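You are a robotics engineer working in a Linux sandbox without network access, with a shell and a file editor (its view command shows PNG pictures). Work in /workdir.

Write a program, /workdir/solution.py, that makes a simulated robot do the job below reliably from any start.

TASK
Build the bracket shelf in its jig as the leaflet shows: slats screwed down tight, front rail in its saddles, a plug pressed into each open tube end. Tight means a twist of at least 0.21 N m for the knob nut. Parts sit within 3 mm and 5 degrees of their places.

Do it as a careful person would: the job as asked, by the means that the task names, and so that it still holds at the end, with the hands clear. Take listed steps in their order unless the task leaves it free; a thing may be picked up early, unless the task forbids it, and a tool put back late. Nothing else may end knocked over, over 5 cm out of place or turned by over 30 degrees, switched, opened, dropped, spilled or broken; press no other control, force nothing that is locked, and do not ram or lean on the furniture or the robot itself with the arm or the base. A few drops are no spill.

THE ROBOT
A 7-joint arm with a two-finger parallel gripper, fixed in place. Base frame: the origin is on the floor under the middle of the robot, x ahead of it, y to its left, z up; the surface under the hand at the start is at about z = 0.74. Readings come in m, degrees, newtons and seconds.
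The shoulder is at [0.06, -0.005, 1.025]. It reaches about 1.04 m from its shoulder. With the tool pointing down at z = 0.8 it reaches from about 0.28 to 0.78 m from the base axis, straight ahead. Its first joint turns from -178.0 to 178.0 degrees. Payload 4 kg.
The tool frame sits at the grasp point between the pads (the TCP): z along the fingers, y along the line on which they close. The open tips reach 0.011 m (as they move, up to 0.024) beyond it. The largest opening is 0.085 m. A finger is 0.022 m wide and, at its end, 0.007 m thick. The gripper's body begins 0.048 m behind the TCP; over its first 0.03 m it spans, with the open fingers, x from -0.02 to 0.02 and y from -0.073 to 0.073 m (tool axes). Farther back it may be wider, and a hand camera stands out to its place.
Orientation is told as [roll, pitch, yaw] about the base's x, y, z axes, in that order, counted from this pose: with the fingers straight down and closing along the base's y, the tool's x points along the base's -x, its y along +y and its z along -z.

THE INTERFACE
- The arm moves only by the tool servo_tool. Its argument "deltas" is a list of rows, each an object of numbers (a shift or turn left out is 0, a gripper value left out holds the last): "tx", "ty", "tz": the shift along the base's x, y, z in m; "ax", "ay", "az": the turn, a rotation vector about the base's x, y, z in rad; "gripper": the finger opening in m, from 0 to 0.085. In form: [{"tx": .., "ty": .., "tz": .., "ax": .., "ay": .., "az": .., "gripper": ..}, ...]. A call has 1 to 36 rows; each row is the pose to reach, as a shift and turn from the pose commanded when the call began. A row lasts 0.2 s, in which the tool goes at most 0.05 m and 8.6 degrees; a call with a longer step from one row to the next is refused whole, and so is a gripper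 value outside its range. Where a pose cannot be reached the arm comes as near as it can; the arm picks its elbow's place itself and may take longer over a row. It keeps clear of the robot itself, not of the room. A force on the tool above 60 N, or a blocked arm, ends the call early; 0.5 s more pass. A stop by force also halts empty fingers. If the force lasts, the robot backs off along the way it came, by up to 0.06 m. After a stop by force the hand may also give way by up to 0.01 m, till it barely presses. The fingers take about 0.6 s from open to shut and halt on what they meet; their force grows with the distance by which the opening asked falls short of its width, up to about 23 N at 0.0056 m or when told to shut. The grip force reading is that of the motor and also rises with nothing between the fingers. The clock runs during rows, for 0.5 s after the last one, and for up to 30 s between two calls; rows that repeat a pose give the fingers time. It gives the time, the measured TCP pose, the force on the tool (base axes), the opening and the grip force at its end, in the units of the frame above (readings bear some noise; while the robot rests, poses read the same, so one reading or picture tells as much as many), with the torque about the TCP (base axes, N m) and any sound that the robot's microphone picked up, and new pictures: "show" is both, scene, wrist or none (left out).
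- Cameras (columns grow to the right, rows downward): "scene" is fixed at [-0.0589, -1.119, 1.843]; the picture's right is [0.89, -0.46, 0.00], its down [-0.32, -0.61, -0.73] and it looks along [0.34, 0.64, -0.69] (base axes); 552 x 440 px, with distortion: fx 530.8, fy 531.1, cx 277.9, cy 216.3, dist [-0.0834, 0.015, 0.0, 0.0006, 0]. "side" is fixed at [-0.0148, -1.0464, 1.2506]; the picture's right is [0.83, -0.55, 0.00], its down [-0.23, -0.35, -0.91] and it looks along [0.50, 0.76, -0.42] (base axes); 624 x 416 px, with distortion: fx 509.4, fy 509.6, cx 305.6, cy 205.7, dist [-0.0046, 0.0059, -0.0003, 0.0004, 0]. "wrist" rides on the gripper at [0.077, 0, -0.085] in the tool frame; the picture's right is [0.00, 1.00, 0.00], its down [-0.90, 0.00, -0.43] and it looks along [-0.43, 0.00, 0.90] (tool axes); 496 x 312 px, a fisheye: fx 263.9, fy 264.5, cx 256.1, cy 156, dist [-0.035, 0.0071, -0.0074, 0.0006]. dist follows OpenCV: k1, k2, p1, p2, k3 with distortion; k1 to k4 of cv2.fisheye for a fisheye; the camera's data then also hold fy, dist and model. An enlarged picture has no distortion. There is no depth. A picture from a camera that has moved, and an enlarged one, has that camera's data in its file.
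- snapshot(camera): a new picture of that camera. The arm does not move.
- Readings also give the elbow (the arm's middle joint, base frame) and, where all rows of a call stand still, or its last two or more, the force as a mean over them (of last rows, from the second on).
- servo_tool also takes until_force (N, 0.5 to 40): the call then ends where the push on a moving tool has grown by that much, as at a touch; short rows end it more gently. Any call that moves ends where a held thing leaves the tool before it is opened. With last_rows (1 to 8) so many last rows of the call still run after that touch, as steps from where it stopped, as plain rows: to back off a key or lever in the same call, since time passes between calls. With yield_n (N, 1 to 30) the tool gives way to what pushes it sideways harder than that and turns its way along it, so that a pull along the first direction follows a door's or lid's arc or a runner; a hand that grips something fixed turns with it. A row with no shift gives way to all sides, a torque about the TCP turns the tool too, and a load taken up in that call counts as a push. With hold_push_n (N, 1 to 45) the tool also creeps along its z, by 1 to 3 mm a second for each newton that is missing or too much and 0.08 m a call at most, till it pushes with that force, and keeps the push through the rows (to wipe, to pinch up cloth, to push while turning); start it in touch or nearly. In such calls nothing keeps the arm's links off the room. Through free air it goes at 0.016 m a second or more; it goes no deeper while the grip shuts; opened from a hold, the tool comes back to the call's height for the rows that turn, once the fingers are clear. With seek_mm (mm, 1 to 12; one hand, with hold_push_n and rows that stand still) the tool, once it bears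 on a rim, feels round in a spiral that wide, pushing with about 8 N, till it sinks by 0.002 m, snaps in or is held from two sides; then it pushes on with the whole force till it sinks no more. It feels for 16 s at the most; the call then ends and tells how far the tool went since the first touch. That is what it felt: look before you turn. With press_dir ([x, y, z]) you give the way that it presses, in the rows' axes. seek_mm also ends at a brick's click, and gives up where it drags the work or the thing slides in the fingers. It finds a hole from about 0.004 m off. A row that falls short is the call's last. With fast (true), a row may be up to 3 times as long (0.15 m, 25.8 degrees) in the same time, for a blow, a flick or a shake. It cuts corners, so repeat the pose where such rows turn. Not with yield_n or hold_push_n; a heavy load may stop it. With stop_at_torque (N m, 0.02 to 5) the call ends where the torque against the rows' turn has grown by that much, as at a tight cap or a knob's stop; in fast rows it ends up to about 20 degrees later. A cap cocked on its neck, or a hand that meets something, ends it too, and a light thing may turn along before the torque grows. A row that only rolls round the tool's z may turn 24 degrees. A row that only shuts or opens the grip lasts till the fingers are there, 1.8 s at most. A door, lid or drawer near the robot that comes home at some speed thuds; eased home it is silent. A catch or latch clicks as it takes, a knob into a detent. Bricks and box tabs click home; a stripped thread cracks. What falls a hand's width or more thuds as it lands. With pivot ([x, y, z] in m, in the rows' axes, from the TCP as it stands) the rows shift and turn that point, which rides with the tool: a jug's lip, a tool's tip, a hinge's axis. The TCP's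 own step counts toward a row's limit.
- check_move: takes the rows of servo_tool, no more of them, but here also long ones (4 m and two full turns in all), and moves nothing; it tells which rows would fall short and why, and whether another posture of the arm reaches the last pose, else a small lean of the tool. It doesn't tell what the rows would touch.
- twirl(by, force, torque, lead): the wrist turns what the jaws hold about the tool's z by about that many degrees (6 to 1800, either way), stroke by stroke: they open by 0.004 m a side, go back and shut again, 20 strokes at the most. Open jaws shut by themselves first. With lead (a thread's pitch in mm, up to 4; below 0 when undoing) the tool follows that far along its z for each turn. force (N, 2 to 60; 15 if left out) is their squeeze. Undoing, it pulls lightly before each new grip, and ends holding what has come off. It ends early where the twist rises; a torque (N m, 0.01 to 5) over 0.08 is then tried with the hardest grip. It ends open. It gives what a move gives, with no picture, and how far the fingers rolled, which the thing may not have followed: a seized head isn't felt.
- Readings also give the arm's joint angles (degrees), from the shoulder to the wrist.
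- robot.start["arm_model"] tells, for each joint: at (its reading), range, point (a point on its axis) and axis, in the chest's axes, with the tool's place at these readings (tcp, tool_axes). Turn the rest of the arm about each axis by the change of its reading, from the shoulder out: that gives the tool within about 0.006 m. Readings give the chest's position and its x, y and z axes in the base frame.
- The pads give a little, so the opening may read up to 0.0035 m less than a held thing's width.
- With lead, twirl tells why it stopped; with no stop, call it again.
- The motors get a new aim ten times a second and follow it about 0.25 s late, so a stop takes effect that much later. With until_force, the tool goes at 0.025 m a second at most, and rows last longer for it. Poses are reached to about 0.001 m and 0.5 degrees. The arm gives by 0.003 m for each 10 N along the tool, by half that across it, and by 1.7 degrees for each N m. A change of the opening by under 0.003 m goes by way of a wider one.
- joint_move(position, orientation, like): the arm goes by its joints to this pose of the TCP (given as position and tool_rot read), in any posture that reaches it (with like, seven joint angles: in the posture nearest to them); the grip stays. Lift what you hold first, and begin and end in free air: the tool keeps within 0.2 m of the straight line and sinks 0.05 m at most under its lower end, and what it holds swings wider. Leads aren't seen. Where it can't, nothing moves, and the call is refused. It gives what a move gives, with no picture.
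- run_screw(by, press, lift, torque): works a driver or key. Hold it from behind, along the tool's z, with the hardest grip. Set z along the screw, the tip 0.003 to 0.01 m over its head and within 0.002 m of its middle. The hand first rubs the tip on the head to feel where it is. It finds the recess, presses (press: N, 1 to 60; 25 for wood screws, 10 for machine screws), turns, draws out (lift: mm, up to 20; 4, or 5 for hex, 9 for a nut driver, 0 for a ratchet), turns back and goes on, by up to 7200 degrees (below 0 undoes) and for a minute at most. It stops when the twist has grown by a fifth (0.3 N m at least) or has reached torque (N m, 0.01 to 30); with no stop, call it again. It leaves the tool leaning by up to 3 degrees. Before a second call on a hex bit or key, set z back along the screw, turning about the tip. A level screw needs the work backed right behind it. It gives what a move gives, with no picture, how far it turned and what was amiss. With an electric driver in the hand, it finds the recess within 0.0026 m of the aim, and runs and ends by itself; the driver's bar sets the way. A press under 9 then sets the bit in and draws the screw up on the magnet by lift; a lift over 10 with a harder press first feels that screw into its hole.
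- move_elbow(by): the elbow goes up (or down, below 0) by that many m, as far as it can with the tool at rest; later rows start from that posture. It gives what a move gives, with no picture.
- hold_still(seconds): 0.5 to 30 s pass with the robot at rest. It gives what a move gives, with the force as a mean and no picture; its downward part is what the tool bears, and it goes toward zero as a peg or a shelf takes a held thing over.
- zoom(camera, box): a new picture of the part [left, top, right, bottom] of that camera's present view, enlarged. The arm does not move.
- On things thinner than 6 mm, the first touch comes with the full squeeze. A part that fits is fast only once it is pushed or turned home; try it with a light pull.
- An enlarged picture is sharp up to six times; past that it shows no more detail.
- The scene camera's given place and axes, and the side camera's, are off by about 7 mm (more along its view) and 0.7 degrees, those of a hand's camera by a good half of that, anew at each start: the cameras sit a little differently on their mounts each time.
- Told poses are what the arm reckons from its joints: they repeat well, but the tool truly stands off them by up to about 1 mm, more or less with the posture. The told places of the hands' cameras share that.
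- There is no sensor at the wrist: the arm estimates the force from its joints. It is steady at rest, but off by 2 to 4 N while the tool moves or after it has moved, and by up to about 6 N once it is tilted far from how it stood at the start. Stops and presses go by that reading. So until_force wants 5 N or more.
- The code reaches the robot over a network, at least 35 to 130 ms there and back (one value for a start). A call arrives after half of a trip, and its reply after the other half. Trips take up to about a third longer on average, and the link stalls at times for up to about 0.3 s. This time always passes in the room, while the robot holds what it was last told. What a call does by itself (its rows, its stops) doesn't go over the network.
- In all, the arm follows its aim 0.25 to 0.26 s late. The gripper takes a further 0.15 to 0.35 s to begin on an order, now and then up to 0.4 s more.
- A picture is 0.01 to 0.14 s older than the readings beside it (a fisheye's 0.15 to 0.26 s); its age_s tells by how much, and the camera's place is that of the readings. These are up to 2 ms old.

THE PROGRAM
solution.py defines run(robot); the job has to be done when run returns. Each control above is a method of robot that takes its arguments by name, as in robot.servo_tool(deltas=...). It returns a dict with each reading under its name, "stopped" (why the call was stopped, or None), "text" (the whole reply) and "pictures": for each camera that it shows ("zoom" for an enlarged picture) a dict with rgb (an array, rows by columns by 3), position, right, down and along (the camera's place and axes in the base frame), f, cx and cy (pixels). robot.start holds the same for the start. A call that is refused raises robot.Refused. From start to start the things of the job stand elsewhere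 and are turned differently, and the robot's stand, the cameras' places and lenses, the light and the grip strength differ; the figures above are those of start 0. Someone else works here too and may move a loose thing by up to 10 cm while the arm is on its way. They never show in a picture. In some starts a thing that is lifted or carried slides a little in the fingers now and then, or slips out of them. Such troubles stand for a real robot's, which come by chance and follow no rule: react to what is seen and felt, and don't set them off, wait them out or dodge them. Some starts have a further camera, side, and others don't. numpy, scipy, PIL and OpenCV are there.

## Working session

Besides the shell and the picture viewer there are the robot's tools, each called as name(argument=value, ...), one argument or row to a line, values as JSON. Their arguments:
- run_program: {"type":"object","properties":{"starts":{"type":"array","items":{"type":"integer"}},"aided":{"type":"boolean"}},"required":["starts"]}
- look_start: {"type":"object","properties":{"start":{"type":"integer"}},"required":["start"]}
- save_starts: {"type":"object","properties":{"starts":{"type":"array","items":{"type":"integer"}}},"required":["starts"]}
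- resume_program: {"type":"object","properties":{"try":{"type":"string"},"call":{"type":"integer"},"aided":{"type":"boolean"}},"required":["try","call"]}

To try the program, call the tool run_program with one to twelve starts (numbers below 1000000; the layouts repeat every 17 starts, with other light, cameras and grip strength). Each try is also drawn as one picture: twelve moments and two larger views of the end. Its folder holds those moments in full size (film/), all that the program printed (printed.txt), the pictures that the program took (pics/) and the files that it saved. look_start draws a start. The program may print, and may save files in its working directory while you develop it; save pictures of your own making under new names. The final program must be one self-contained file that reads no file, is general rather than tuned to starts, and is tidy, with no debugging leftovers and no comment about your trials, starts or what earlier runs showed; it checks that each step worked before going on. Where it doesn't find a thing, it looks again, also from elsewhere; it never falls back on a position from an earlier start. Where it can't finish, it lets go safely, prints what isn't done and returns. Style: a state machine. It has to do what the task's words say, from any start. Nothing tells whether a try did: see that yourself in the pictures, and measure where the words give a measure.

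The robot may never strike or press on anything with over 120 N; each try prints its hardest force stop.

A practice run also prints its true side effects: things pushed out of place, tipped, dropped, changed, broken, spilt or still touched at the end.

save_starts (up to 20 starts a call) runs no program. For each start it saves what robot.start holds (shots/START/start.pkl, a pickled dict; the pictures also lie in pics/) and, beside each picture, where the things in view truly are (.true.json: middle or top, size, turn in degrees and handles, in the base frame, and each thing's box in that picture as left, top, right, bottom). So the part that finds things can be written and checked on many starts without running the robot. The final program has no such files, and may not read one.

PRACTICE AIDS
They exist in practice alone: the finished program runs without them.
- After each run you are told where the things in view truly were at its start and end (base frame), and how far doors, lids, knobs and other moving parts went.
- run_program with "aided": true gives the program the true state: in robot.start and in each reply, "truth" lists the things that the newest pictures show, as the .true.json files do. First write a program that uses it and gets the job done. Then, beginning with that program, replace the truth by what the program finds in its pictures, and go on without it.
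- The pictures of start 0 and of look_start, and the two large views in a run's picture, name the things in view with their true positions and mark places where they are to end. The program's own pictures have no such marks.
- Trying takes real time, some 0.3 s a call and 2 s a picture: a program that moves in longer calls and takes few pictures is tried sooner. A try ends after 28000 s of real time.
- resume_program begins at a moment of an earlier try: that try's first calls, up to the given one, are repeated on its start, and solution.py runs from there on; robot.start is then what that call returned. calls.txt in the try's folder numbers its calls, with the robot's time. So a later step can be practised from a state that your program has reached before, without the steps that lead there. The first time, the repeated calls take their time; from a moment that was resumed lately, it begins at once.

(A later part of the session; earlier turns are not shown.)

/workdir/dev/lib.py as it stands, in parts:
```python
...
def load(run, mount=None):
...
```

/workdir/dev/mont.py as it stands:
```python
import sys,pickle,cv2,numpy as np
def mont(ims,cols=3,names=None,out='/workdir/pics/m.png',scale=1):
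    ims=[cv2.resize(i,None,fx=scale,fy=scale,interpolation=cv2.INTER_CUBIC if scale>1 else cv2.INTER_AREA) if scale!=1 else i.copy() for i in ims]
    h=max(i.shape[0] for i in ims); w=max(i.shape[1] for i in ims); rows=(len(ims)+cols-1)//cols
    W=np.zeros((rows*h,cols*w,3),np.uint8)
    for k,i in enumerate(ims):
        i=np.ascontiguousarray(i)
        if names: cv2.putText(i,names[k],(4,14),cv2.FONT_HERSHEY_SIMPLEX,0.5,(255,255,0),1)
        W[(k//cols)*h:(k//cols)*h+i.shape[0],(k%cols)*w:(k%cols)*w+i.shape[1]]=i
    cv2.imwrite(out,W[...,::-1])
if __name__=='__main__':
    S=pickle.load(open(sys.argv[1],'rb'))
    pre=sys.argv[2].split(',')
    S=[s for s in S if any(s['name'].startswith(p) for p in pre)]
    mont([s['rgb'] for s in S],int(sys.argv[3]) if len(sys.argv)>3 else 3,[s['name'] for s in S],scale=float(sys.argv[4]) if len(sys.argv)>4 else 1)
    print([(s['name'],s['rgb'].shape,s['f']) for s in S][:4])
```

run_program(
  starts=[52,53,54,56],
)

```text
start 52: the program ran to its end; ended at 1657 s after 633 calls; force stops 0; side effects: none; picture: runs/043_start52/film.png
truly, at the start (base frame, m): shelf bracket middle [0.137, -0.613, 0.752], turned 132.0 degrees; shelf bracket middle [0.034, -0.641, 0.752], turned 124.0 degrees; pine slat middle [0.554, -0.256, 0.747], turned -51.0 degrees; pine slat middle [0.576, -0.135, 0.747], turned -46.0 degrees; front rail middle [0.674, -0.083, 0.752], turned -46.0 degrees; knob nut middle [0.22, -0.471, 0.75], turned 143.0 degrees; knob nut middle [0.376, -0.614, 0.75], turned -169.0 degrees; knob nut middle [0.136, -0.583, 0.75], turned -138.0 degrees; knob nut middle [0.137, -0.67, 0.75], turned -122.0 degrees; tube plug middle [0.682, 0.062, 0.758], turned -135.0 degrees; tube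 plug middle [0.642, 0.023, 0.758], turned -133.0 degrees; tube plug middle [0.724, 0.02, 0.758], turned -135.0 degrees; tube plug middle [0.684, -0.02, 0.758], turned -135.0 degrees; tube plug middle [0.766, -0.023, 0.758], turned -135.0 degrees; tube plug middle [0.727, -0.062, 0.758], turned -135.0 degrees
truly, at the end (base frame, m): shelf bracket middle [0.434, -0.282, 0.866], turned -135.0 degrees; shelf bracket middle [0.279, -0.437, 0.866], turned -135.0 degrees; pine slat middle [0.397, -0.401, 0.959], turned -135.0 degrees; pine slat middle [0.34, -0.341, 0.959], turned -135.0 degrees; front rail middle [0.293, -0.293, 0.964], turned -135.0 degrees; knob nut middle [0.261, -0.419, 0.977], turned 130.0 degrees; knob nut middle [0.475, -0.322, 0.977], turned -150.0 degrees; knob nut middle [0.32, -0.477, 0.977], turned -132.0 degrees; knob nut middle [0.416, -0.263, 0.977], turned -60.0 degrees; tube plug middle [0.358, -0.516, 0.951], turned 135.0 degrees; tube plug middle [0.513, -0.361, 0.951], turned -135.0 degrees; tube plug middle [0.192, -0.349, 0.939], turned 45.0 degrees; tube plug middle [0.347, -0.194, 0.939], turned -135.0 degrees; tube plug middle [0.195, -0.39, 0.964], turned -45.0 degrees; tube plug middle [0.39, -0.195, 0.964], turned -45.0 degrees
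  put knob [-130. -174.    0.] -> [-155. -395.    0.] slant 0 call 46
  put rail [-84. 420.  -1.] -> [-35. 365.   0.] slant 0 call 412
end: calls 633 cpu 49 wall 2722

start 53: the program ran to its end; ended at 716 s after 441 calls; force stops 0; side effects: none; picture: runs/043_start53/film.png
truly, at the start (base frame, m): shelf bracket middle [0.127, -0.634, 0.752], turned 135.0 degrees; shelf bracket middle [-0.008, -0.657, 0.752], turned -52.0 degrees; pine slat middle [0.416, -0.188, 0.747], turned -39.0 degrees; pine slat middle [0.55, -0.169, 0.747], turned -46.0 degrees; front rail middle [0.604, -0.084, 0.752], turned -44.0 degrees; knob nut middle [0.128, -0.343, 0.75], turned 138.0 degrees; knob nut middle [0.036, -0.435, 0.75], turned 53.0 degrees; knob nut middle [0.119, -0.284, 0.75], turned 131.0 degrees; knob nut middle [0.069, -0.729, 0.75], turned -127.0 degrees; tube plug middle [0.611, 0.062, 0.758], turned -135.0 degrees; tube plug middle [0.571, 0.023, 0.758], turned -135.0 degrees; tube plug middle [0.653, 0.02, 0.758], turned -135.0 degrees; tube plug middle [0.614, -0.02, 0.758], turned -135.0 degrees; tube plug middle [0.696, -0.023, 0.758], turned -135.0 degrees; tube plug middle [0.656, -0.062, 0.758], turned -135.0 degrees
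truly, at the end (base frame, m): shelf bracket middle [0.362, -0.281, 0.866], turned -135.0 degrees; shelf bracket middle [0.106, -0.602, 0.752], turned 130.0 degrees; pine slat middle [0.416, -0.188, 0.747], turned -39.0 degrees; pine slat middle [0.55, -0.169, 0.747], turned -46.0 degrees; front rail middle [0.604, -0.084, 0.752], turned -44.0 degrees; knob nut middle [0.031, -0.608, 0.75], turned 99.0 degrees; knob nut middle [0.036, -0.435, 0.75], turned 53.0 degrees; knob nut middle [0.116, -0.638, 0.75], turned 135.0 degrees; knob nut middle [0.069, -0.729, 0.75], turned -127.0 degrees; tube plug middle [0.611, 0.062, 0.758], turned -135.0 degrees; tube plug middle [0.571, 0.023, 0.758], turned -135.0 degrees; tube plug middle [0.653, 0.02, 0.758], turned -135.0 degrees; tube plug middle [0.614, -0.02, 0.758], turned -135.0 degrees; tube plug middle [0.696, -0.023, 0.758], turned -135.0 degrees; tube plug middle [0.656, -0.062, 0.758], turned -135.0 degrees; shelf leaflet middle [0.298, -0.865, 0.873], turned -133.0 degrees
  put knob [-235.  -99.   -0.] -> [-115. -355.    0.] slant 15 call 48
  put knob [-282.  -64.   -0.] -> [ -35. -315.    0.] slant 0 call 65
left bracket: the bracket did not come down in the fork
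  (call 80 t 127.7 )
  put bracket [  93. -409.   12.] -> [ 85. -71.  12.] slant 1 call 93
right bracket: the bracket did not come down in the fork
  (call 209 t 347.3 )
  put bracket [-217. -300.   12.] -> [ 115. -425.   12.] slant 1 call 217
right bracket: the bracket did not come down in the fork
  (call 288 t 472.9 )
  put bracket [ 115. -425.   12.] -> [ 115. -425.   12.] slant 1 call 297
right bracket: the bracket did not come down in the fork
  (call 368 t 600.2 )
  put bracket [ 115. -426.   12.] -> [ 115. -425.   12.] slant 1 call 377
right bracket: the fingers met something beside the bracket
  (call 439 t 713.3 )
not done: right bracket
not done: plug in the left upright
not done: plug in the right upright
not done: plug in the left arm
not done: plug in the right arm
not done: back slat
not done: front slat
not done: back left knob nut
not done: back right knob nut
not done: front left knob nut
not done: front right knob nut
not done: front rail
not done: plug in the rail's left end
not done: plug in the rail's right end
end: calls 441 cpu 35 wall 1462

start 54: the program ran to its end; ended at 945 s after 617 calls; force stops 0; side effects: none; picture: runs/043_start54/film.png
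truly, at the start (base frame, m): shelf bracket middle [0.242, -0.547, 0.752], turned 134.0 degrees; shelf bracket middle [0.105, -0.592, 0.752], turned 28.0 degrees; pine slat middle [0.577, -0.14, 0.747], turned -48.0 degrees; pine slat middle [0.65, -0.09, 0.747], turned -47.0 degrees; front rail middle [0.798, -0.07, 0.752], turned -47.0 degrees; knob nut middle [0.18, -0.36, 0.75], turned -120.0 degrees; knob nut middle [0.161, -0.531, 0.75], turned -120.0 degrees; knob nut middle [0.256, -0.261, 0.75], turned -88.0 degrees; knob nut middle [0.156, -0.613, 0.75], turned -122.0 degrees; tube plug middle [0.752, 0.133, 0.758], turned -135.0 degrees; tube plug middle [0.713, 0.093, 0.758], turned -135.0 degrees; tube plug middle [0.795, 0.09, 0.758], turned -135.0 degrees; tube plug middle [0.755, 0.051, 0.758], turned -135.0 degrees; tube plug middle [0.837, 0.048, 0.758], turned -135.0 degrees; tube plug middle [0.798, 0.008, 0.758], turned -135.0 degrees
truly, at the end (base frame, m): shelf bracket middle [0.505, -0.211, 0.866], turned -135.0 degrees; shelf bracket middle [0.349, -0.366, 0.866], turned -135.0 degrees; pine slat middle [0.72, -0.072, 0.755], turned -53.0 degrees; pine slat middle [0.65, -0.09, 0.747], turned -47.0 degrees; front rail middle [0.798, -0.07, 0.752], turned -47.0 degrees; knob nut middle [0.18, -0.36, 0.75], turned -120.0 degrees; knob nut middle [0.161, -0.531, 0.75], turned -120.0 degrees; knob nut middle [0.86, -0.186, 0.753], turned -148.0 degrees; knob nut middle [0.156, -0.613, 0.75], turned -122.0 degrees; tube plug middle [0.418, -0.123, 0.939], turned 45.0 degrees; tube plug middle [0.584, -0.291, 0.951], turned -135.0 degrees; tube plug middle [0.795, 0.09, 0.758], turned -135.0 degrees; tube plug middle [0.429, -0.446,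 0.951], turned 135.0 degrees; tube plug middle [0.837, 0.048, 0.758], turned -135.0 degrees; tube plug middle [0.262, -0.279, 0.939], turned 45.0 degrees; shelf leaflet middle [0.411, -0.796, 0.873], turned -128.0 degrees
left bracket: the knob slipped out of the fingers
  (call 44 t 70.6 )
plug in the left arm: the plug is no longer where it was seen
  (call 263 t 392.8 )
back slat: the slat slipped out of the fingers
  (call 418 t 643.0 )
back slat: the slat cannot be reached
  (call 503 t 781.8 )
back slat: the slat cannot be reached
  (call 557 t 858.1 )
back slat: the slat cannot be reached
  (call 614 t 943.9 )
not done: back slat
not done: front slat
not done: back left knob nut
not done: back right knob nut
not done: front left knob nut
not done: front right knob nut
not done: front rail
not done: plug in the rail's left end
not done: plug in the rail's right end
end: calls 615 cpu 51 wall 1774

start 56: the program ran to its end; ended at 1631 s after 589 calls; force stops 0; side effects: none; picture: runs/043_start56/film.png
truly, at the start (base frame, m): shelf bracket middle [0.48, -0.255, 0.752], turned -175.0 degrees; shelf bracket middle [0.452, -0.386, 0.752], turned 70.0 degrees; pine slat middle [0.415, 0.273, 0.747], turned -1.0 degrees; pine slat middle [0.376, 0.362, 0.747], turned 1.0 degrees; front rail middle [0.463, 0.455, 0.752], turned 3.0 degrees; knob nut middle [0.243, -0.075, 0.75], turned 68.0 degrees; knob nut middle [0.468, -0.247, 0.75], turned -81.0 degrees; knob nut middle [0.387, -0.258, 0.75], turned -93.0 degrees; knob nut middle [0.27, -0.233, 0.75], turned 101.0 degrees; tube plug middle [0.338, 0.576, 0.758], turned -90.0 degrees; tube plug middle [0.338, 0.52, 0.758], turned -90.0 degrees; tube plug middle [0.398,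 0.576, 0.758], turned -90.0 degrees; tube plug middle [0.398, 0.52, 0.758], turned -90.0 degrees; tube plug middle [0.458, 0.576, 0.758], turned -90.0 degrees; tube plug middle [0.458, 0.52, 0.758], turned -90.0 degrees
truly, at the end (base frame, m): shelf bracket middle [0.406, 0.158, 0.866], turned -90.0 degrees; shelf bracket middle [0.406, -0.061, 0.866], turned -90.0 degrees; pine slat middle [0.464, 0.049, 0.959], turned -89.0 degrees; pine slat middle [0.38, 0.049, 0.959], turned -90.0 degrees; front rail middle [0.314, 0.05, 0.964], turned -90.0 degrees; knob nut middle [0.381, -0.061, 0.977], turned 4.0 degrees; knob nut middle [0.463, 0.158, 0.977], turned -76.0 degrees; knob nut middle [0.464, -0.061, 0.977], turned -57.0 degrees; knob nut middle [0.38, 0.158, 0.977], turned -160.0 degrees; tube plug middle [0.282, 0.158, 0.939], turned 90.0 degrees; tube plug middle [0.518, 0.158, 0.951], turned -90.0 degrees; tube plug middle [0.313, 0.187, 0.964], turned 0.0 degrees; tube plug middle [0.519, -0.061, 0.951], turned -180.0 degrees; tube plug middle [0.314, -0.088, 0.964], turned -180.0 degrees; tube plug middle [0.282, -0.061, 0.939], turned -90.0 degrees
  put knob [-276. -121.    0.] -> [ -75. -395.    0.] slant 30 call 48
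end: calls 589 cpu 45 wall 2674
```

```bash
cd /workdir; cut -c1-200 runs/043_start53/log.txt | grep -v "joint  " | sed -n 1,400p | awk '/\[6[5-9]\]/{p=1} p' | head -60
```

```text
  [65] servo 4  t=107.6 p=[116.6 -637.6 820.3] F=[0.8 1.0 -0.9] w=44.7 
STATE 0c65 call 65 t 107.6
== next 0 cpu 14 wall 243
  [66] servo 1  t=108.5 p=[116.6 -637.7 819.9] F=[0.6 -1.4 -0.2] w=44.7 
  [68] servo 1  t=110.5 p=[201.4 -601.9 866.4] F=[-1.3 -0.6 -2.2] w=44.7 
  fit BRACKET [ 0.66  0.89 -0.05 -0.   -0.   -0.09] 0.8
  share bracket 1 0.84
  [70] servo 3  t=111.8 p=[203.1 -601.8 801.1] F=[0.0 0.2 -0.7] w=44.7 
  [71] servo 7 {'until_force': 10} t=113.8 p=[202.1 -601.7 765.6] F=[-1.2 -0.3 -1.1] w=44.7 
  [72] servo 1  t=115.5 p=[202.1 -601.7 765.7] F=[-1.0 0.9 -0.7] w=24.8 
  [73] servo 5  t=117.0 p=[202.9 -602.1 816.0] F=[0.3 0.8 -7.2] w=24.8 
  [77] servo 1  t=125.2 p=[178.3 -441.2 1007.2] F=[-1.8 -0.4 -8.4] w=24.8 
  fit BRACKET [ 0.31 -0.11  0.22 -0.38 -0.31 -0.14] 0.82
  [79] servo 2  t=126.3 p=[179.1 -441.3 958.6] F=[-1.6 -2.1 -6.5] w=24.8 
  [80] servo 4 {'until_force': 10} t=127.7 p=[180.2 -440.3 946.5] F=[-1.5 1.5 2.7] w=24.8 
== RECOVER
STATE r80 call 80 t 127.7
  [83] servo 9 {'until_force': 15} t=130.3 p=[178.8 -441.0 981.8] F=[-2.2 -2.0 -9.6] w=24.8 
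  [90] servo 4  t=154.6 p=[562.8 -474.4 790.7] F=[1.8 0.5 -6.8] w=25.3 
  [91] servo 8 {'until_force': 6} t=156.8 p=[562.1 -475.2 766.0] F=[-0.5 -1.0 -2.6] w=24.8 
  [92] servo 1  t=158.8 p=[562.4 -475.1 766.3] F=[-0.6 1.4 -0.9] w=40.8 
  [93] servo 4  t=160.2 p=[562.9 -474.7 813.3] F=[-1.2 -0.3 0.0] w=40.8 
  [94] servo 3  t=161.4 p=[563.1 -474.7 853.4] F=[0.1 2.1 -2.1] w=40.8 
  [95] servo 1  t=162.8 p=[562.8 -474.2 853.1] F=[1.2 1.3 -0.9] w=85.3 
  [100] servo 1  t=171.6 p=[273.7 -347.9 1066.9] F=[0.9 0.2 -0.8] w=84.8 
  [106] servo 1  t=183.3 p=[-3.3 -693.5 1031.8] F=[0.0 -0.3 -2.1] w=85.3 
  [109] servo 1  t=186.6 p=[181.0 -566.8 1031.5] F=[-0.3 2.0 -0.6] w=85.3 
  [112] servo 1  t=191.8 p=[295.5 -402.8 1031.8] F=[-0.4 0.0 -2.2] w=85.3 
  [115] servo 1  t=194.6 p=[139.7 -324.8 1031.3] F=[0.8 2.3 -1.9] w=85.3 
  [118] servo 1  t=199.3 p=[298.1 -356.5 1050.1] F=[0.2 0.2 -2.3] w=85.3 
  [121] servo 1  t=203.2 p=[605.2 -58.3 1030.1] F=[-0.4 -0.1 -1.4] w=85.3 
  [124] servo 1  t=206.4 p=[478.3 -213.4 1030.6] F=[-0.1 2.0 -0.4] w=85.3 
  [127] servo 1  t=209.6 p=[334.9 -386.7 1031.2] F=[-0.6 1.0 -1.4] w=85.3 
  [130] servo 1  t=214.4 p=[715.4 -308.5 1069.0] F=[0.1 0.4 -1.4] w=85.3 
  [133] servo 1  t=217.3 p=[524.1 -452.0 1069.1] F=[0.3 0.5 -1.6] w=85.3 
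  [139] servo 1  t=230.5 p=[429.0 -169.8 1070.2] F=[-2.2 3.1 -3.1] w=85.3 
  [142] servo 1  t=235.2 p=[312.2 -289.7 1198.4] F=[-0.7 1.1 -1.1] w=84.8 
  [148] servo 1  t=247.9 p=[95.4 -502.8 1071.2] F=[-0.8 -0.8 -0.7] w=85.3 
  [151] servo 1  t=252.1 p=[48.7 -759.4 1099.6] F=[-1.5 1.3 -1.6] w=85.3 
  share bracket 3 0.81
  share slat 3 0.98
  share slat 3 1.0
  share rail 3 0.89
  share knob 3 1.0
  share knob 3 0.98
  share plug 3 0.89
  share plug 3 0.75
  share plug 3 0.89
  share plug 3 0.84
  share plug 3 0.89
  share plug 3 0.93
  share knob 3 0.98
  share knob 3 1.0
  share bracket 3 0.87
STATE 0c152 call 152 t 252.1
== next 0 cpu 19 wall 523
  [153] servo 1  t=254.2 p=[48.5 -759.4 1099.8] F=[0.1 -0.2 -1.3] w=44.7 
  [156] servo 1  t=261.7 p=[562.4 -475.1 867.1] F=[-0.8 -0.3 -2.6] w=45.2 
  fit BRACKET [-0.62  0.6  -0.07 -0.    0.   -0.12] 0.51
  share bracket 1 0.9
```

View /workdir/runs/043_start53/film.png

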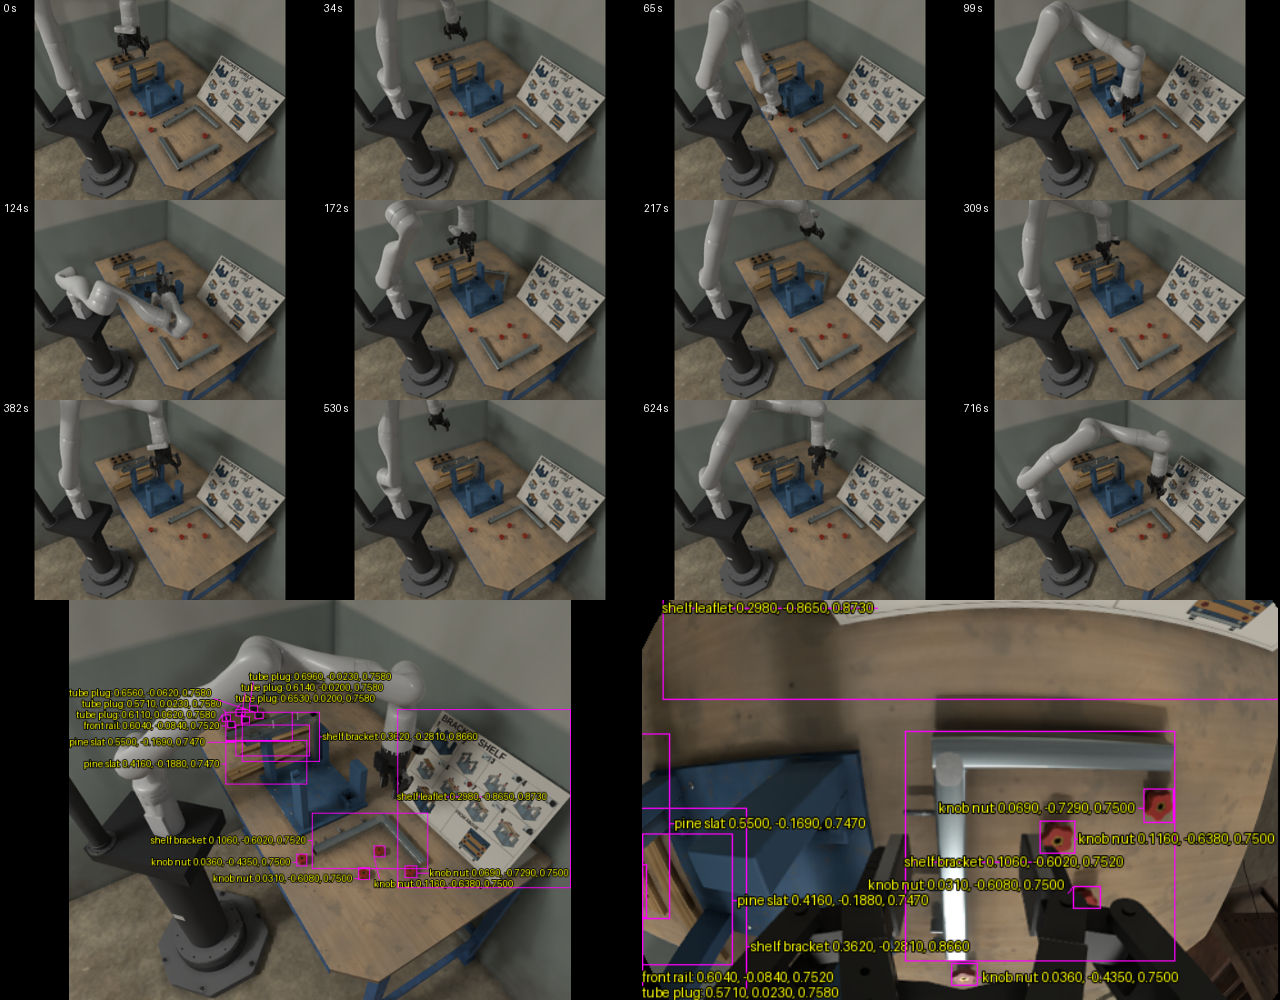

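```bash
cd /workdir; for c in 209 288 368 439; do cut -c1-230 runs/043_start53/log.txt | grep -B7 -E "^  \[$c\]" ; echo; done; grep -h -A0 -B3 "until_force': 10} " runs/043_start5[246]/log.txt | grep -A2 "fit BRACKET" | grep -v share | cut -c1-200 | head -50
```

```text
  fit BRACKET [ 0.07  0.31  0.77  0.3  -1.51 -0.17] 0.91
  fit BRACKET [ 0.02  0.31  0.47  0.19  5.99 -0.15] 0.92
  fit BRACKET [ 0.1   0.31  0.81  0.34 -9.34 -0.21] 0.91
  fit BRACKET [ 0.16  0.35 -4.04  0.28 -1.48 -0.21] 0.91
  fit BRACKET [-0.56  0.36 -4.04  0.24  6.35 -0.2 ] 0.91
  fit BRACKET [ 0.86  0.37 -3.68  0.37 -8.91 -0.27] 0.91
  [208] servo 2  t=345.9 p=[178.5 -441.3 959.5] F=[-2.6 -1.2 -7.9] w=24.8 
  [209] servo 4 {'until_force': 10} t=347.3 p=[179.3 -441.3 946.8] F=[-0.7 0.9 1.2] w=24.8 

  fit BRACKET [-0.08  0.25  0.81  0.31 -1.2  -0.19] 0.93
  fit BRACKET [-0.16  0.25  0.2   0.16  5.94 -0.14] 0.92
  fit BRACKET [-0.06  0.27  0.88  0.35 -9.   -0.24] 0.93
  fit BRACKET [ 0.    0.3  -4.05  0.31 -1.13 -0.22] 0.93
  fit BRACKET [-0.7   0.28 -4.12  0.29  6.68 -0.18] 0.93
  fit BRACKET [ 0.7   0.32 -3.9   0.35 -8.9  -0.26] 0.92
  [287] servo 2  t=471.5 p=[178.2 -441.0 958.4] F=[-0.7 -1.5 -6.1] w=24.8 
  [288] servo 4 {'until_force': 10} t=472.9 p=[179.4 -441.1 947.0] F=[-0.4 1.2 3.4] w=24.8 

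  fit BRACKET [-0.07  0.28  0.52  0.3  -0.91 -0.22] 0.91
  fit BRACKET [-0.1   0.28  0.44  0.26  6.93 -0.21] 0.91
  fit BRACKET [-0.05  0.28  0.63  0.34 -8.65 -0.26] 0.91
  fit BRACKET [-0.06  0.33 -4.27  0.25 -0.85 -0.26] 0.91
  fit BRACKET [-0.77  0.32 -4.26  0.21  6.95 -0.24] 0.91
  fit BRACKET [ 0.64  0.35 -3.87  0.36 -8.26 -0.33] 0.91
  [367] servo 2  t=598.8 p=[178.4 -441.8 959.3] F=[-1.9 0.3 -6.4] w=24.8 
  [368] servo 4 {'until_force': 10} t=600.2 p=[179.1 -441.6 946.6] F=[-1.3 0.7 3.0] w=24.8 

== next 1 cpu 34 wall 1439
  [434] servo 1  t=707.2 p=[48.6 -759.9 1099.9] F=[-1.1 -0.6 -0.6] w=45.2 
  [435] joint   t=709.4 p=[224.1 -636.6 866.4] F=[0.3 0.7 0.3] w=45.2 
  [436] servo 1  t=710.2 p=[223.9 -636.4 866.5] F=[1.5 0.7 -0.5] w=45.2 
  fit BRACKET [-0.19  0.11  0.21  0.    0.    0.08] 0.77
  share bracket 1 0.94
  [438] servo 3  t=711.5 p=[224.0 -636.4 801.8] F=[0.2 -1.8 0.8] w=45.2 
  [439] servo 7 {'until_force': 10} t=713.3 p=[223.9 -636.8 787.0] F=[0.1 0.7 1.3] w=44.7 stopped in row 6: the force on the tool changed by as much as was asked; the commanded pose now lies on the row's line, as far along as the 

  fit BRACKET [ 0.29  0.65 -0.05 -0.   -0.   -0.11] 0.86
  [51] servo 3  t=75.7 p=[215.0 -584.6 800.4] F=[0.5 1.3 -0.3] w=44.5 
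--
  fit BRACKET [-1.49 -0.71 -0.46 -0.25  5.17 -0.61] 0.78
  fit BRACKET [ 0.71 -0.41 -2.45  0.35 -6.64  0.05] 0.84
  [60] servo 2  t=88.7 p=[250.0 -440.9 957.6] F=[2.9 1.0 -8.4] w=25.0 
  [61] servo 4 {'until_force': 10} t=90.3 p=[251.6 -440.2 947.1] F=[3.9 3.0 -5.4] w=25.0 stopped in row 4: the force on the tool changed by as much as was asked; the commanded pose now lies on the row
--
  fit BRACKET [-2.67  0.02 -0.87  0.73  0.46  0.36] 0.9
  [73] servo 3  t=110.4 p=[264.3 -435.5 995.5] F=[-0.6 0.9 0.3] w=60.8 
--
  fit BRACKET [ 0.6   0.93  0.09 -0.    0.    0.  ] 0.75
  [93] servo 3  t=138.2 p=[-45.2 -660.9 801.1] F=[0.7 1.1 0.1] w=44.9 
--
  fit BRACKET [-0.63  0.22 -4.47  0.34  7.14 -0.11] 0.92
  fit BRACKET [ 1.04  0.23 -2.15  0.39 -6.59 -0.15] 0.82
  [104] servo 2  t=159.8 p=[249.1 -441.4 957.3] F=[2.2 2.0 -7.6] w=25.0 
  [105] servo 4 {'until_force': 10} t=161.4 p=[251.0 -440.4 947.0] F=[4.8 1.7 -6.5] w=25.0 stopped in row 4: the force on the tool changed by as much as was asked; the commanded pose now lies on the r
--
  fit BRACKET [-1.46  0.1  -0.94  0.73  0.8  -0.34] 0.89
  [114] servo 3  t=172.9 p=[263.7 -437.0 995.4] F=[1.1 1.5 -0.2] w=60.8 
--
  fit BRACKET [-0.44 -0.32 -0.01 -0.   -0.   -0.02] 0.87
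  [123] servo 3  t=193.6 p=[316.5 -515.8 801.7] F=[-0.1 -2.2 0.5] w=44.9 
--
  fit BRACKET [-0.52  0.22 -4.23  0.39  7.25 -0.09] 0.94
  fit BRACKET [ 1.19  0.31 -1.53  0.31 -6.5  -0.1 ] 0.85
  [132] servo 2  t=207.9 p=[319.1 -369.3 957.8] F=[0.7 -1.1 -6.2] w=24.7 
  [133] servo 4 {'until_force': 10} t=209.5 p=[320.3 -368.4 947.1] F=[1.8 -0.4 -4.6] w=24.7 stopped in row 4: the force on the tool changed by as much as was asked; the commanded pose now lies on the 
--
  fit BRACKET [-0.57 -0.04 -0.27  0.18  0.25 -0.91] 0.86
  [143] servo 3  t=222.3 p=[334.3 -366.1 996.4] F=[-0.8 -1.6 0.8] w=60.7 
--
  fit BRACKET [ 0.51  0.23  0.19 -0.   -0.    0.07] 0.78
  [163] servo 3  t=248.5 p=[33.5 -631.7 800.5] F=[0.5 -0.3 0.5] w=44.9 
--
  fit BRACKET [-1.06  0.3  -4.41  0.17  6.65 -0.29] 0.91
  fit BRACKET [ 0.89  0.3  -1.78  0.34 -6.57 -0.18] 0.85
  [173] servo 2  t=268.9 p=[320.5 -370.4 958.4] F=[-0.2 -1.9 -7.2] w=24.7 
  [174] servo 4 {'until_force': 10} t=270.6 p=[321.5 -369.0 947.0] F=[3.2 -1.2 -5.7] w=24.7 stopped in row 4: the force on the tool changed by as much as was asked; the commanded pose now lies on the 
--
  fit BRACKET [-0.74 -0.48 -0.43 -0.16  0.24 -0.59] 0.88
  [183] servo 3  t=282.0 p=[334.1 -365.7 995.1] F=[0.2 -0.4 1.0] w=60.7 
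--
  fit BRACKET [-0.79 -0.24 -0.04 -0.   -0.   -0.16] 0.83
  [54] servo 3  t=90.6 p=[504.0 -176.3 800.4] F=[-0.3 -0.2 0.3] w=44.8 
--
  fit BRACKET [-0.95  0.21 -4.29  0.41  7.02 -0.24] 0.92
  fit BRACKET [ 0.69  0.26 -2.25  0.38 -7.11 -0.27] 0.83
  [62] servo 2  t=103.2 p=[388.2 -83.9 957.9] F=[2.7 -0.7 -2.9] w=24.8 
```

View /workdir/runs/043_start54/film.png

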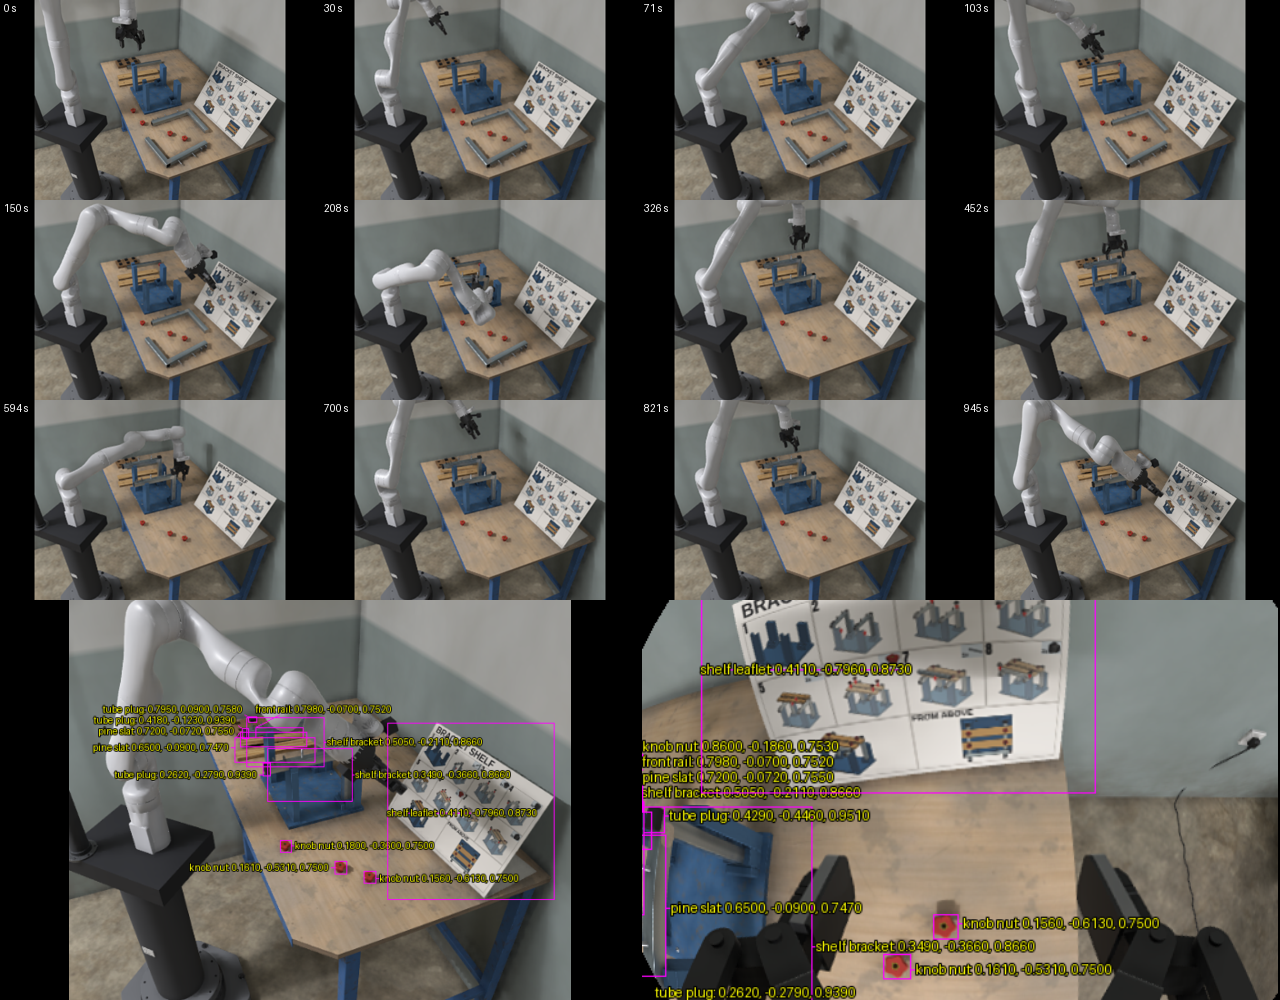

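```bash
cd /workdir; cut -c1-210 runs/043_start54/log.txt | awk '/\[40[8-9]\]/{p=1} p' | grep -v "servo 1 " | head -90 | grep -v "joint  "; cut -c1-210 runs/043_start54/log.txt | grep -B12 -m1 "== RECOVER"; cat dev/lib.py | head -40
```

```text
  fit SLAT [-0.49 -0.44 -0.27 -0.   -0.    0.15] 0.92
  share slat 1 0.45
  [415] servo 2  t=633.9 p=[596.7 -162.9 798.1] F=[0.4 -0.8 0.3] w=64.8 
  [416] servo 8 {'until_force': 10} t=636.2 p=[596.8 -163.3 762.4] F=[0.1 -1.5 0.5] w=64.8 
  [418] servo 5  t=639.4 p=[597.6 -163.5 812.9] F=[0.2 -1.3 -1.5] w=55.2 
== RECOVER
STATE r418 call 418 t 643.0
  share slat 3 0.97
  share rail 3 0.91
  share knob 3 0.99
  share knob 3 0.98
  share knob 3 0.97
  share plug 3 0.91
  share plug 3 0.86
  share knob 3 0.96
  IDENTIFY knob True from [ 843. -186.  754.] to [ 858. -184.  754.] up [0.27 0.84 0.46] shots 91 94
  share slat 3 1.0
  IDENTIFY slat True from [722. -71. 756.] to [720. -72. 755.] up [0.   0.28 0.96] shots 94 97
STATE 6c503 call 503 t 781.8
== next 6 cpu 45 wall 1576
== RECOVER
STATE r503 call 503 t 781.8
  share slat 3 0.95
  share rail 3 0.91
  [34] joint   t=50.6 p=[586.8 -266.8 1046.4] F=[-0.1 -0.4 0.9] w=45.1 
  [35] joint   t=53.2 p=[277.9 -210.3 855.5] F=[0.3 -1.1 1.0] w=45.1 
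  [36] joint   t=54.7 p=[255.0 -260.7 832.4] F=[-0.3 -0.3 0.7] w=45.1 
  [37] servo 1  t=55.4 p=[255.1 -260.6 832.4] F=[-0.5 -0.4 1.6] w=45.1 
  fit KNOB [ 0.69 -0.03  0.23 -0.   -0.    0.35] 0.88
  share knob 1 0.96
  [39] servo 2  t=56.5 p=[256.7 -261.2 806.7] F=[-0.2 0.2 -0.2] w=45.1 
  [40] servo 8 {'until_force': 10} t=58.6 p=[256.2 -261.2 772.3] F=[0.2 0.5 1.0] w=45.1 
  [41] servo 1  t=60.0 p=[256.5 -261.2 772.3] F=[-1.4 -0.5 1.1] w=28.3 
  [42] servo 5  t=61.5 p=[256.2 -261.1 821.9] F=[-0.2 -1.8 0.2] w=28.3 
  [43] joint   t=65.5 p=[245.0 -242.1 923.9] F=[-1.8 -1.5 -0.7] w=28.3 
  [44] joint   t=68.0 p=[521.3 -266.6 954.0] F=[-1.0 -0.9 0.9] w=28.3 
== RECOVER
import glob, pickle, json, time, sys
src = "".join(open(f).read() for f in sorted(glob.glob('/workdir/src/[a-z]_*.py')))
open('/tmp/_lib.py','w').write(src)
exec(compile(src, '/tmp/_lib.py', 'exec'))
np.set_printoptions(precision=4, suppress=True, linewidth=170)
sys.path.insert(0,'/workdir/dev')
from mont import mont
def start(k): return pickle.load(open(f'/workdir/shots/{k}/start.pkl','rb'))
def truth(k):
    seen=[]
    for f in glob.glob(f'/workdir/shots/{k}/pics/*.true.json'):
        for t in json.load(open(f))['things']:
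            if not any(s['name']==t['name'] and s['centre']==t['centre'] for s in seen): seen.append(t)
    return seen
def xyh(T): return np.r_[T[:3,3]*1000, heading(T)].round(2)
def six(T): return np.r_[T[:3,3]*1000, np.degrees(Rotation.from_matrix(T[:3,:3]).as_rotvec())].round(2)
def draw(view, items, scale=1, things=()):
    im=np.ascontiguousarray(view.picture['rgb'])
    if scale!=1: im=cv2.resize(im,None,fx=scale,fy=scale,interpolation=cv2.INTER_CUBIC)
    else: im=im.copy()
    for shape,place in items:
        m=Match(view,shape,place,0.001,np.zeros(3),things)
        if m.count:
            for u in ((view.pixels(apply(place,m.points))+0.5)*scale-0.5).round().astype(int):
                if 0<=u[0]<im.shape[1] and 0<=u[1]<im.shape[0]: im[u[1],u[0]]=(0,255,0)
    return im
def load(run, mount=None):
    S=pickle.load(open(f'/workdir/runs/{run}/shots.pkl','rb')); V=[]
    for s in S:
        if 'tool' in s:
            cam=s['camera'] if mount is None else s['camera']@inv(s['mount'])@mount
            v=View(s['picture'],cam,Thing(hand_shape(s['opening']+0.002),s['tool'])); v.tool=s['tool']; v.opening=s['opening']
        else: v=View(s['picture'],s['camera'])
        v.name=s['name']; V.append(v)
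    return V
def coarse(run):
    l=[l for l in open(f'/workdir/runs/{run}/printed.txt') if l.startswith('coarse')][0]
    a=[float(x) for x in l.split('[')[1].split(']')[0].split()]
    return shift(*np.array(a[:3])*MM)@turn('z',a[3])
def edge_report(items, shape, reach=2.5, tone=np.zeros(3), least=8):
```

```bash
cd /workdir; cut -c1-200 runs/043_start53/log.txt | grep -E -A4 "^  \[(27[4-7]|35[4-7])\]" | grep -v "fit\|share" | head -30; grep -n "^43[89]\|^ *43[89]" runs/043_start53/calls.txt | cut -c1-400; ls runs/043_start53 | head -30
```

```text
  [274] servo 1  t=453.4 p=[48.9 -759.4 1099.7] F=[1.1 0.8 -0.8] w=44.7 
  [275] joint   t=455.6 p=[224.4 -635.7 866.4] F=[1.1 1.6 -0.4] w=44.7 
  [276] servo 1  t=456.4 p=[224.0 -636.0 866.4] F=[0.9 0.9 -1.7] w=44.7 
  [278] servo 3  t=457.7 p=[223.7 -635.3 802.2] F=[1.3 -0.1 -0.5] w=44.7 
  [279] servo 7 {'until_force': 10} t=459.7 p=[224.1 -635.0 765.8] F=[0.0 1.2 0.8] w=44.7 
--
  [354] servo 1  t=580.4 p=[48.5 -759.4 1099.7] F=[0.9 0.3 -0.4] w=45.2 
  [355] joint   t=582.6 p=[224.3 -636.0 865.6] F=[0.4 -0.1 -0.1] w=45.2 
  [356] servo 1  t=583.4 p=[224.4 -636.3 866.0] F=[0.9 -0.5 -1.7] w=45.2 
  [358] servo 3  t=584.7 p=[224.3 -636.1 801.6] F=[2.2 -0.2 -1.3] w=45.2 
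  [359] servo 7 {'until_force': 10} t=586.7 p=[224.4 -635.8 766.5] F=[1.5 -1.1 -0.4] w=45.2 
438:438 711.5 s servo_tool
439:439 713.3 s servo_tool
calls.txt
film
film.png
log.txt
pics
printed.txt
shots.pkl
solution.py
state_0c152.pkl
state_0c65.pkl
state_1c192.pkl
state_1c273.pkl
state_1c353.pkl
state_1c433.pkl
state_r209.pkl
state_r288.pkl
state_r368.pkl
state_r439.pkl
state_r80.pkl
```

```bash
cd /workdir; cat dev/show.py; python3 - <<'E'
exec(open('/workdir/dev/lib.py').read())
S=pickle.load(open('runs/043_start53/shots.pkl','rb'))
print([(i,s['name'],s['call']) for i,s in enumerate(S) if s['call'] in (276,277,356,357,436,437,438,439,440,441)])
S=pickle.load(open('runs/043_start54/shots.pkl','rb'))
print([(i,s['name'],s['call']) for i,s in enumerate(S) if 412<s['call']<423 or 490<s['call']<506 or 43<s['call']<48])
E
```

```text
exec(open('/workdir/dev/lib.py').read())
# usage: show.py cols scale run:idx,idx ... (idx may be negative or a:b); suffix n for no overlay
cols=int(sys.argv[1]); scale=float(sys.argv[2]); ims=[]; names=[]
for a in sys.argv[3:]:
    run,sel=a.split(':',1); S=pickle.load(open(f'/workdir/runs/{run}/shots.pkl','rb')); V=load(run)
    for t in sel.split(','):
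        plain=t.endswith('n'); t=t.rstrip('n')
        idx=range(len(S))[slice(*[int(x) if x else None for x in t.split(':')])] if ':' in t else [int(t)%len(S)]
        for i in idx:
            items=[] if plain else [(globals()[n],p) for n,p,_ in S[i].get('fits',[]) if n in globals()]
            ims.append(draw(V[i],items,scale)); names.append(f"{run[:3]}/{run.split('start')[1]} #{S[i]['name']} c{S[i]['call']}")
mont(ims,cols,names)
[(52, '52', 277), (70, '70', 357), (88, '88', 437), (89, '89s', 440)]
[(10, '10s', 46), (74, '74', 414), (75, '75s', 419), (94, '94', 493), (95, '95', 499), (96, '96', 503), (97, '97s', 504)]
```

```bash
cd /workdir; python3 dev/show.py 3 0.8 043_start53:70,88,89n 043_start54:94,95,96
```

```text
(no output)
```

View /workdir/pics/m.png

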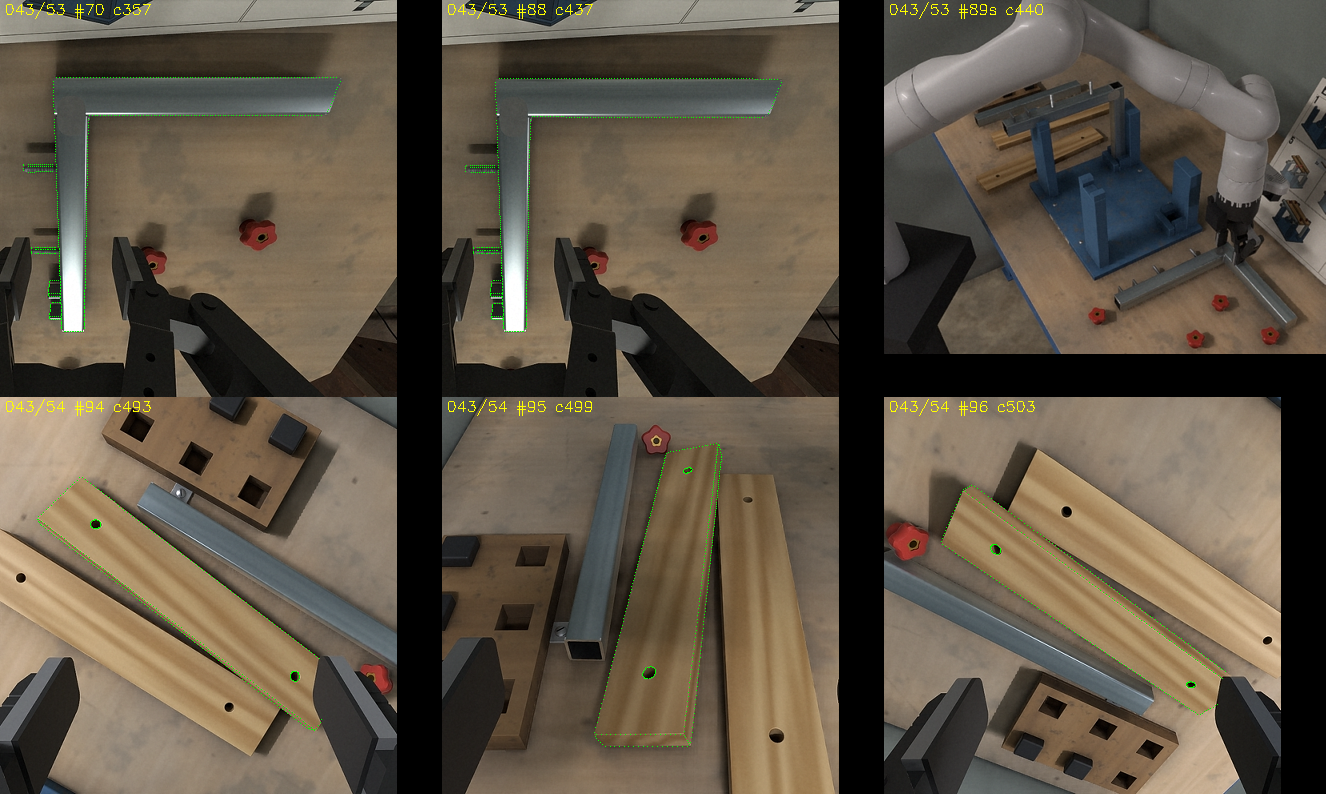

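```bash
cd /workdir; for d in runs/0{2,3,4}*; do n=$(grep -c "slipped\|has shifted" $d/printed.txt 2>/dev/null); c=$(wc -l < $d/calls.txt); echo "$d calls=$c $(grep -h "slipped\|has shifted\|no longer" $d/printed.txt | sed 's/.*: the //; s/ out of the fingers//; s/ where it was seen//' | tr '\n' ';')"; done | cut -c1-170; sed -n 40,80p dev/lib.py
```

```text
runs/020_start0 calls=339 
runs/021_start0 calls=283 
runs/022_start0 calls=288 
runs/023_start0 calls=225 
runs/024_start0 calls=218 
runs/025_start0 calls=232 
runs/026_start0 calls=259 
runs/027_start0 calls=293 
runs/028_start0 calls=299 
runs/029_start0 calls=327 
runs/030_start0 calls=354 
runs/031_start0 calls=358 
runs/032_start0 calls=362 
runs/033_start0 calls=317 
runs/034_start0 calls=348 
runs/035_start2 calls=277 
runs/035_start3 calls=234 
runs/035_start4 calls=189 
runs/035_start5 calls=228 
runs/036_start2 calls=283 
runs/036_start3 calls=291 
runs/036_start4 calls=363 
runs/036_start5 calls=72 
runs/037_start10 calls=304 plug is no longer 207;plug slipped 218;plug slipped 229;plug slipped 240;plug slipped 252;knob slipped 264;
runs/037_start6 calls=308 slat slipped 121;plug is no longer 193;plug slipped 204;plug slipped 215;plug slipped 226;plug slipped 237;knob slipped 250;knob slipped 261;kno
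runs/037_start7 calls=265 slat is no longer 91;plug is no longer 153;plug slipped 165;plug slipped 177;plug slipped 188;plug slipped 199;knob slipped 216;knob slipped 229
runs/037_start8 calls=206 slat is no longer 92;plug slipped 128;plug slipped 140;plug slipped 152;plug slipped 163;knob slipped 176;
runs/038_start8 calls=142 
runs/039_start1 calls=84 
runs/039_start11 calls=86 
runs/039_start12 calls=87 
runs/039_start13 calls=85 
runs/039_start14 calls=85 
runs/039_start15 calls=86 
runs/039_start16 calls=84 
runs/039_start9 calls=84 
runs/040_start1 calls=466 
runs/040_start13 calls=862 knob is no longer;plug is no longer;plug is no longer;
runs/040_start14 calls=726 
runs/040_start8 calls=765 
runs/041_start2 calls=180 
runs/042_start8 calls=724 
runs/043_start52 calls=633 
runs/043_start53 calls=441 
runs/043_start54 calls=617 knob slipped;plug is no longer;slat slipped;
runs/043_start56 calls=589 
def edge_report(items, shape, reach=2.5, tone=np.zeros(3), least=8):
    """items: (view, place). Prints per straight edge the median outward miss in mm."""
    groups={}
    for vi,(view,place) in enumerate(items):
        m=Match(view,shape,place,reach*MM,tone,())
        if m.count<5: continue
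        from scipy.spatial import cKDTree
        e=shape.edges[m.index]
        d=norm(view.camera[:3,3]-apply(place,m.points),axis=1)
        miss=-m.misses(place)/view.focal[0]*d*1000
        for row,x,c,imp in zip(e,miss,m.clear,m.importance):
            if c<0.8 or imp<0.9: continue
            ax=np.abs(np.cross(row[3:6],row[6:9]))
            key=tuple('-' if ax[i]>0.99 else f'{row[i]*1000:.1f}' for i in range(3)) if ax.max()>0.99 and np.abs(row[3:9]).sum()<2.01 else ('round',f'{row[0]*100:.0f}' if abs(row[0])>0.03 else '',f'{row[2]*1000:.0f}')
            groups.setdefault(key+('hole' if row[10] else '',),{}).setdefault(vi,[]).append(x)
    for k,g in sorted(groups.items()):
        if sum(map(len,g.values()))>=least: print(' '.join(f'{x:>7}' for x in k),' '.join(f'{vi}:{np.median(v):+.2f}' for vi,v in g.items() if len(v)>1))
def state(run,name):
    class R:
        start={}
    class U(pickle.Unpickler):
        def persistent_load(s,k): return R if k=='ROBOT' else globals()[k]
    return U(open(f'/workdir/runs/{run}/state_{name}.pkl','rb')).load()[0]
```

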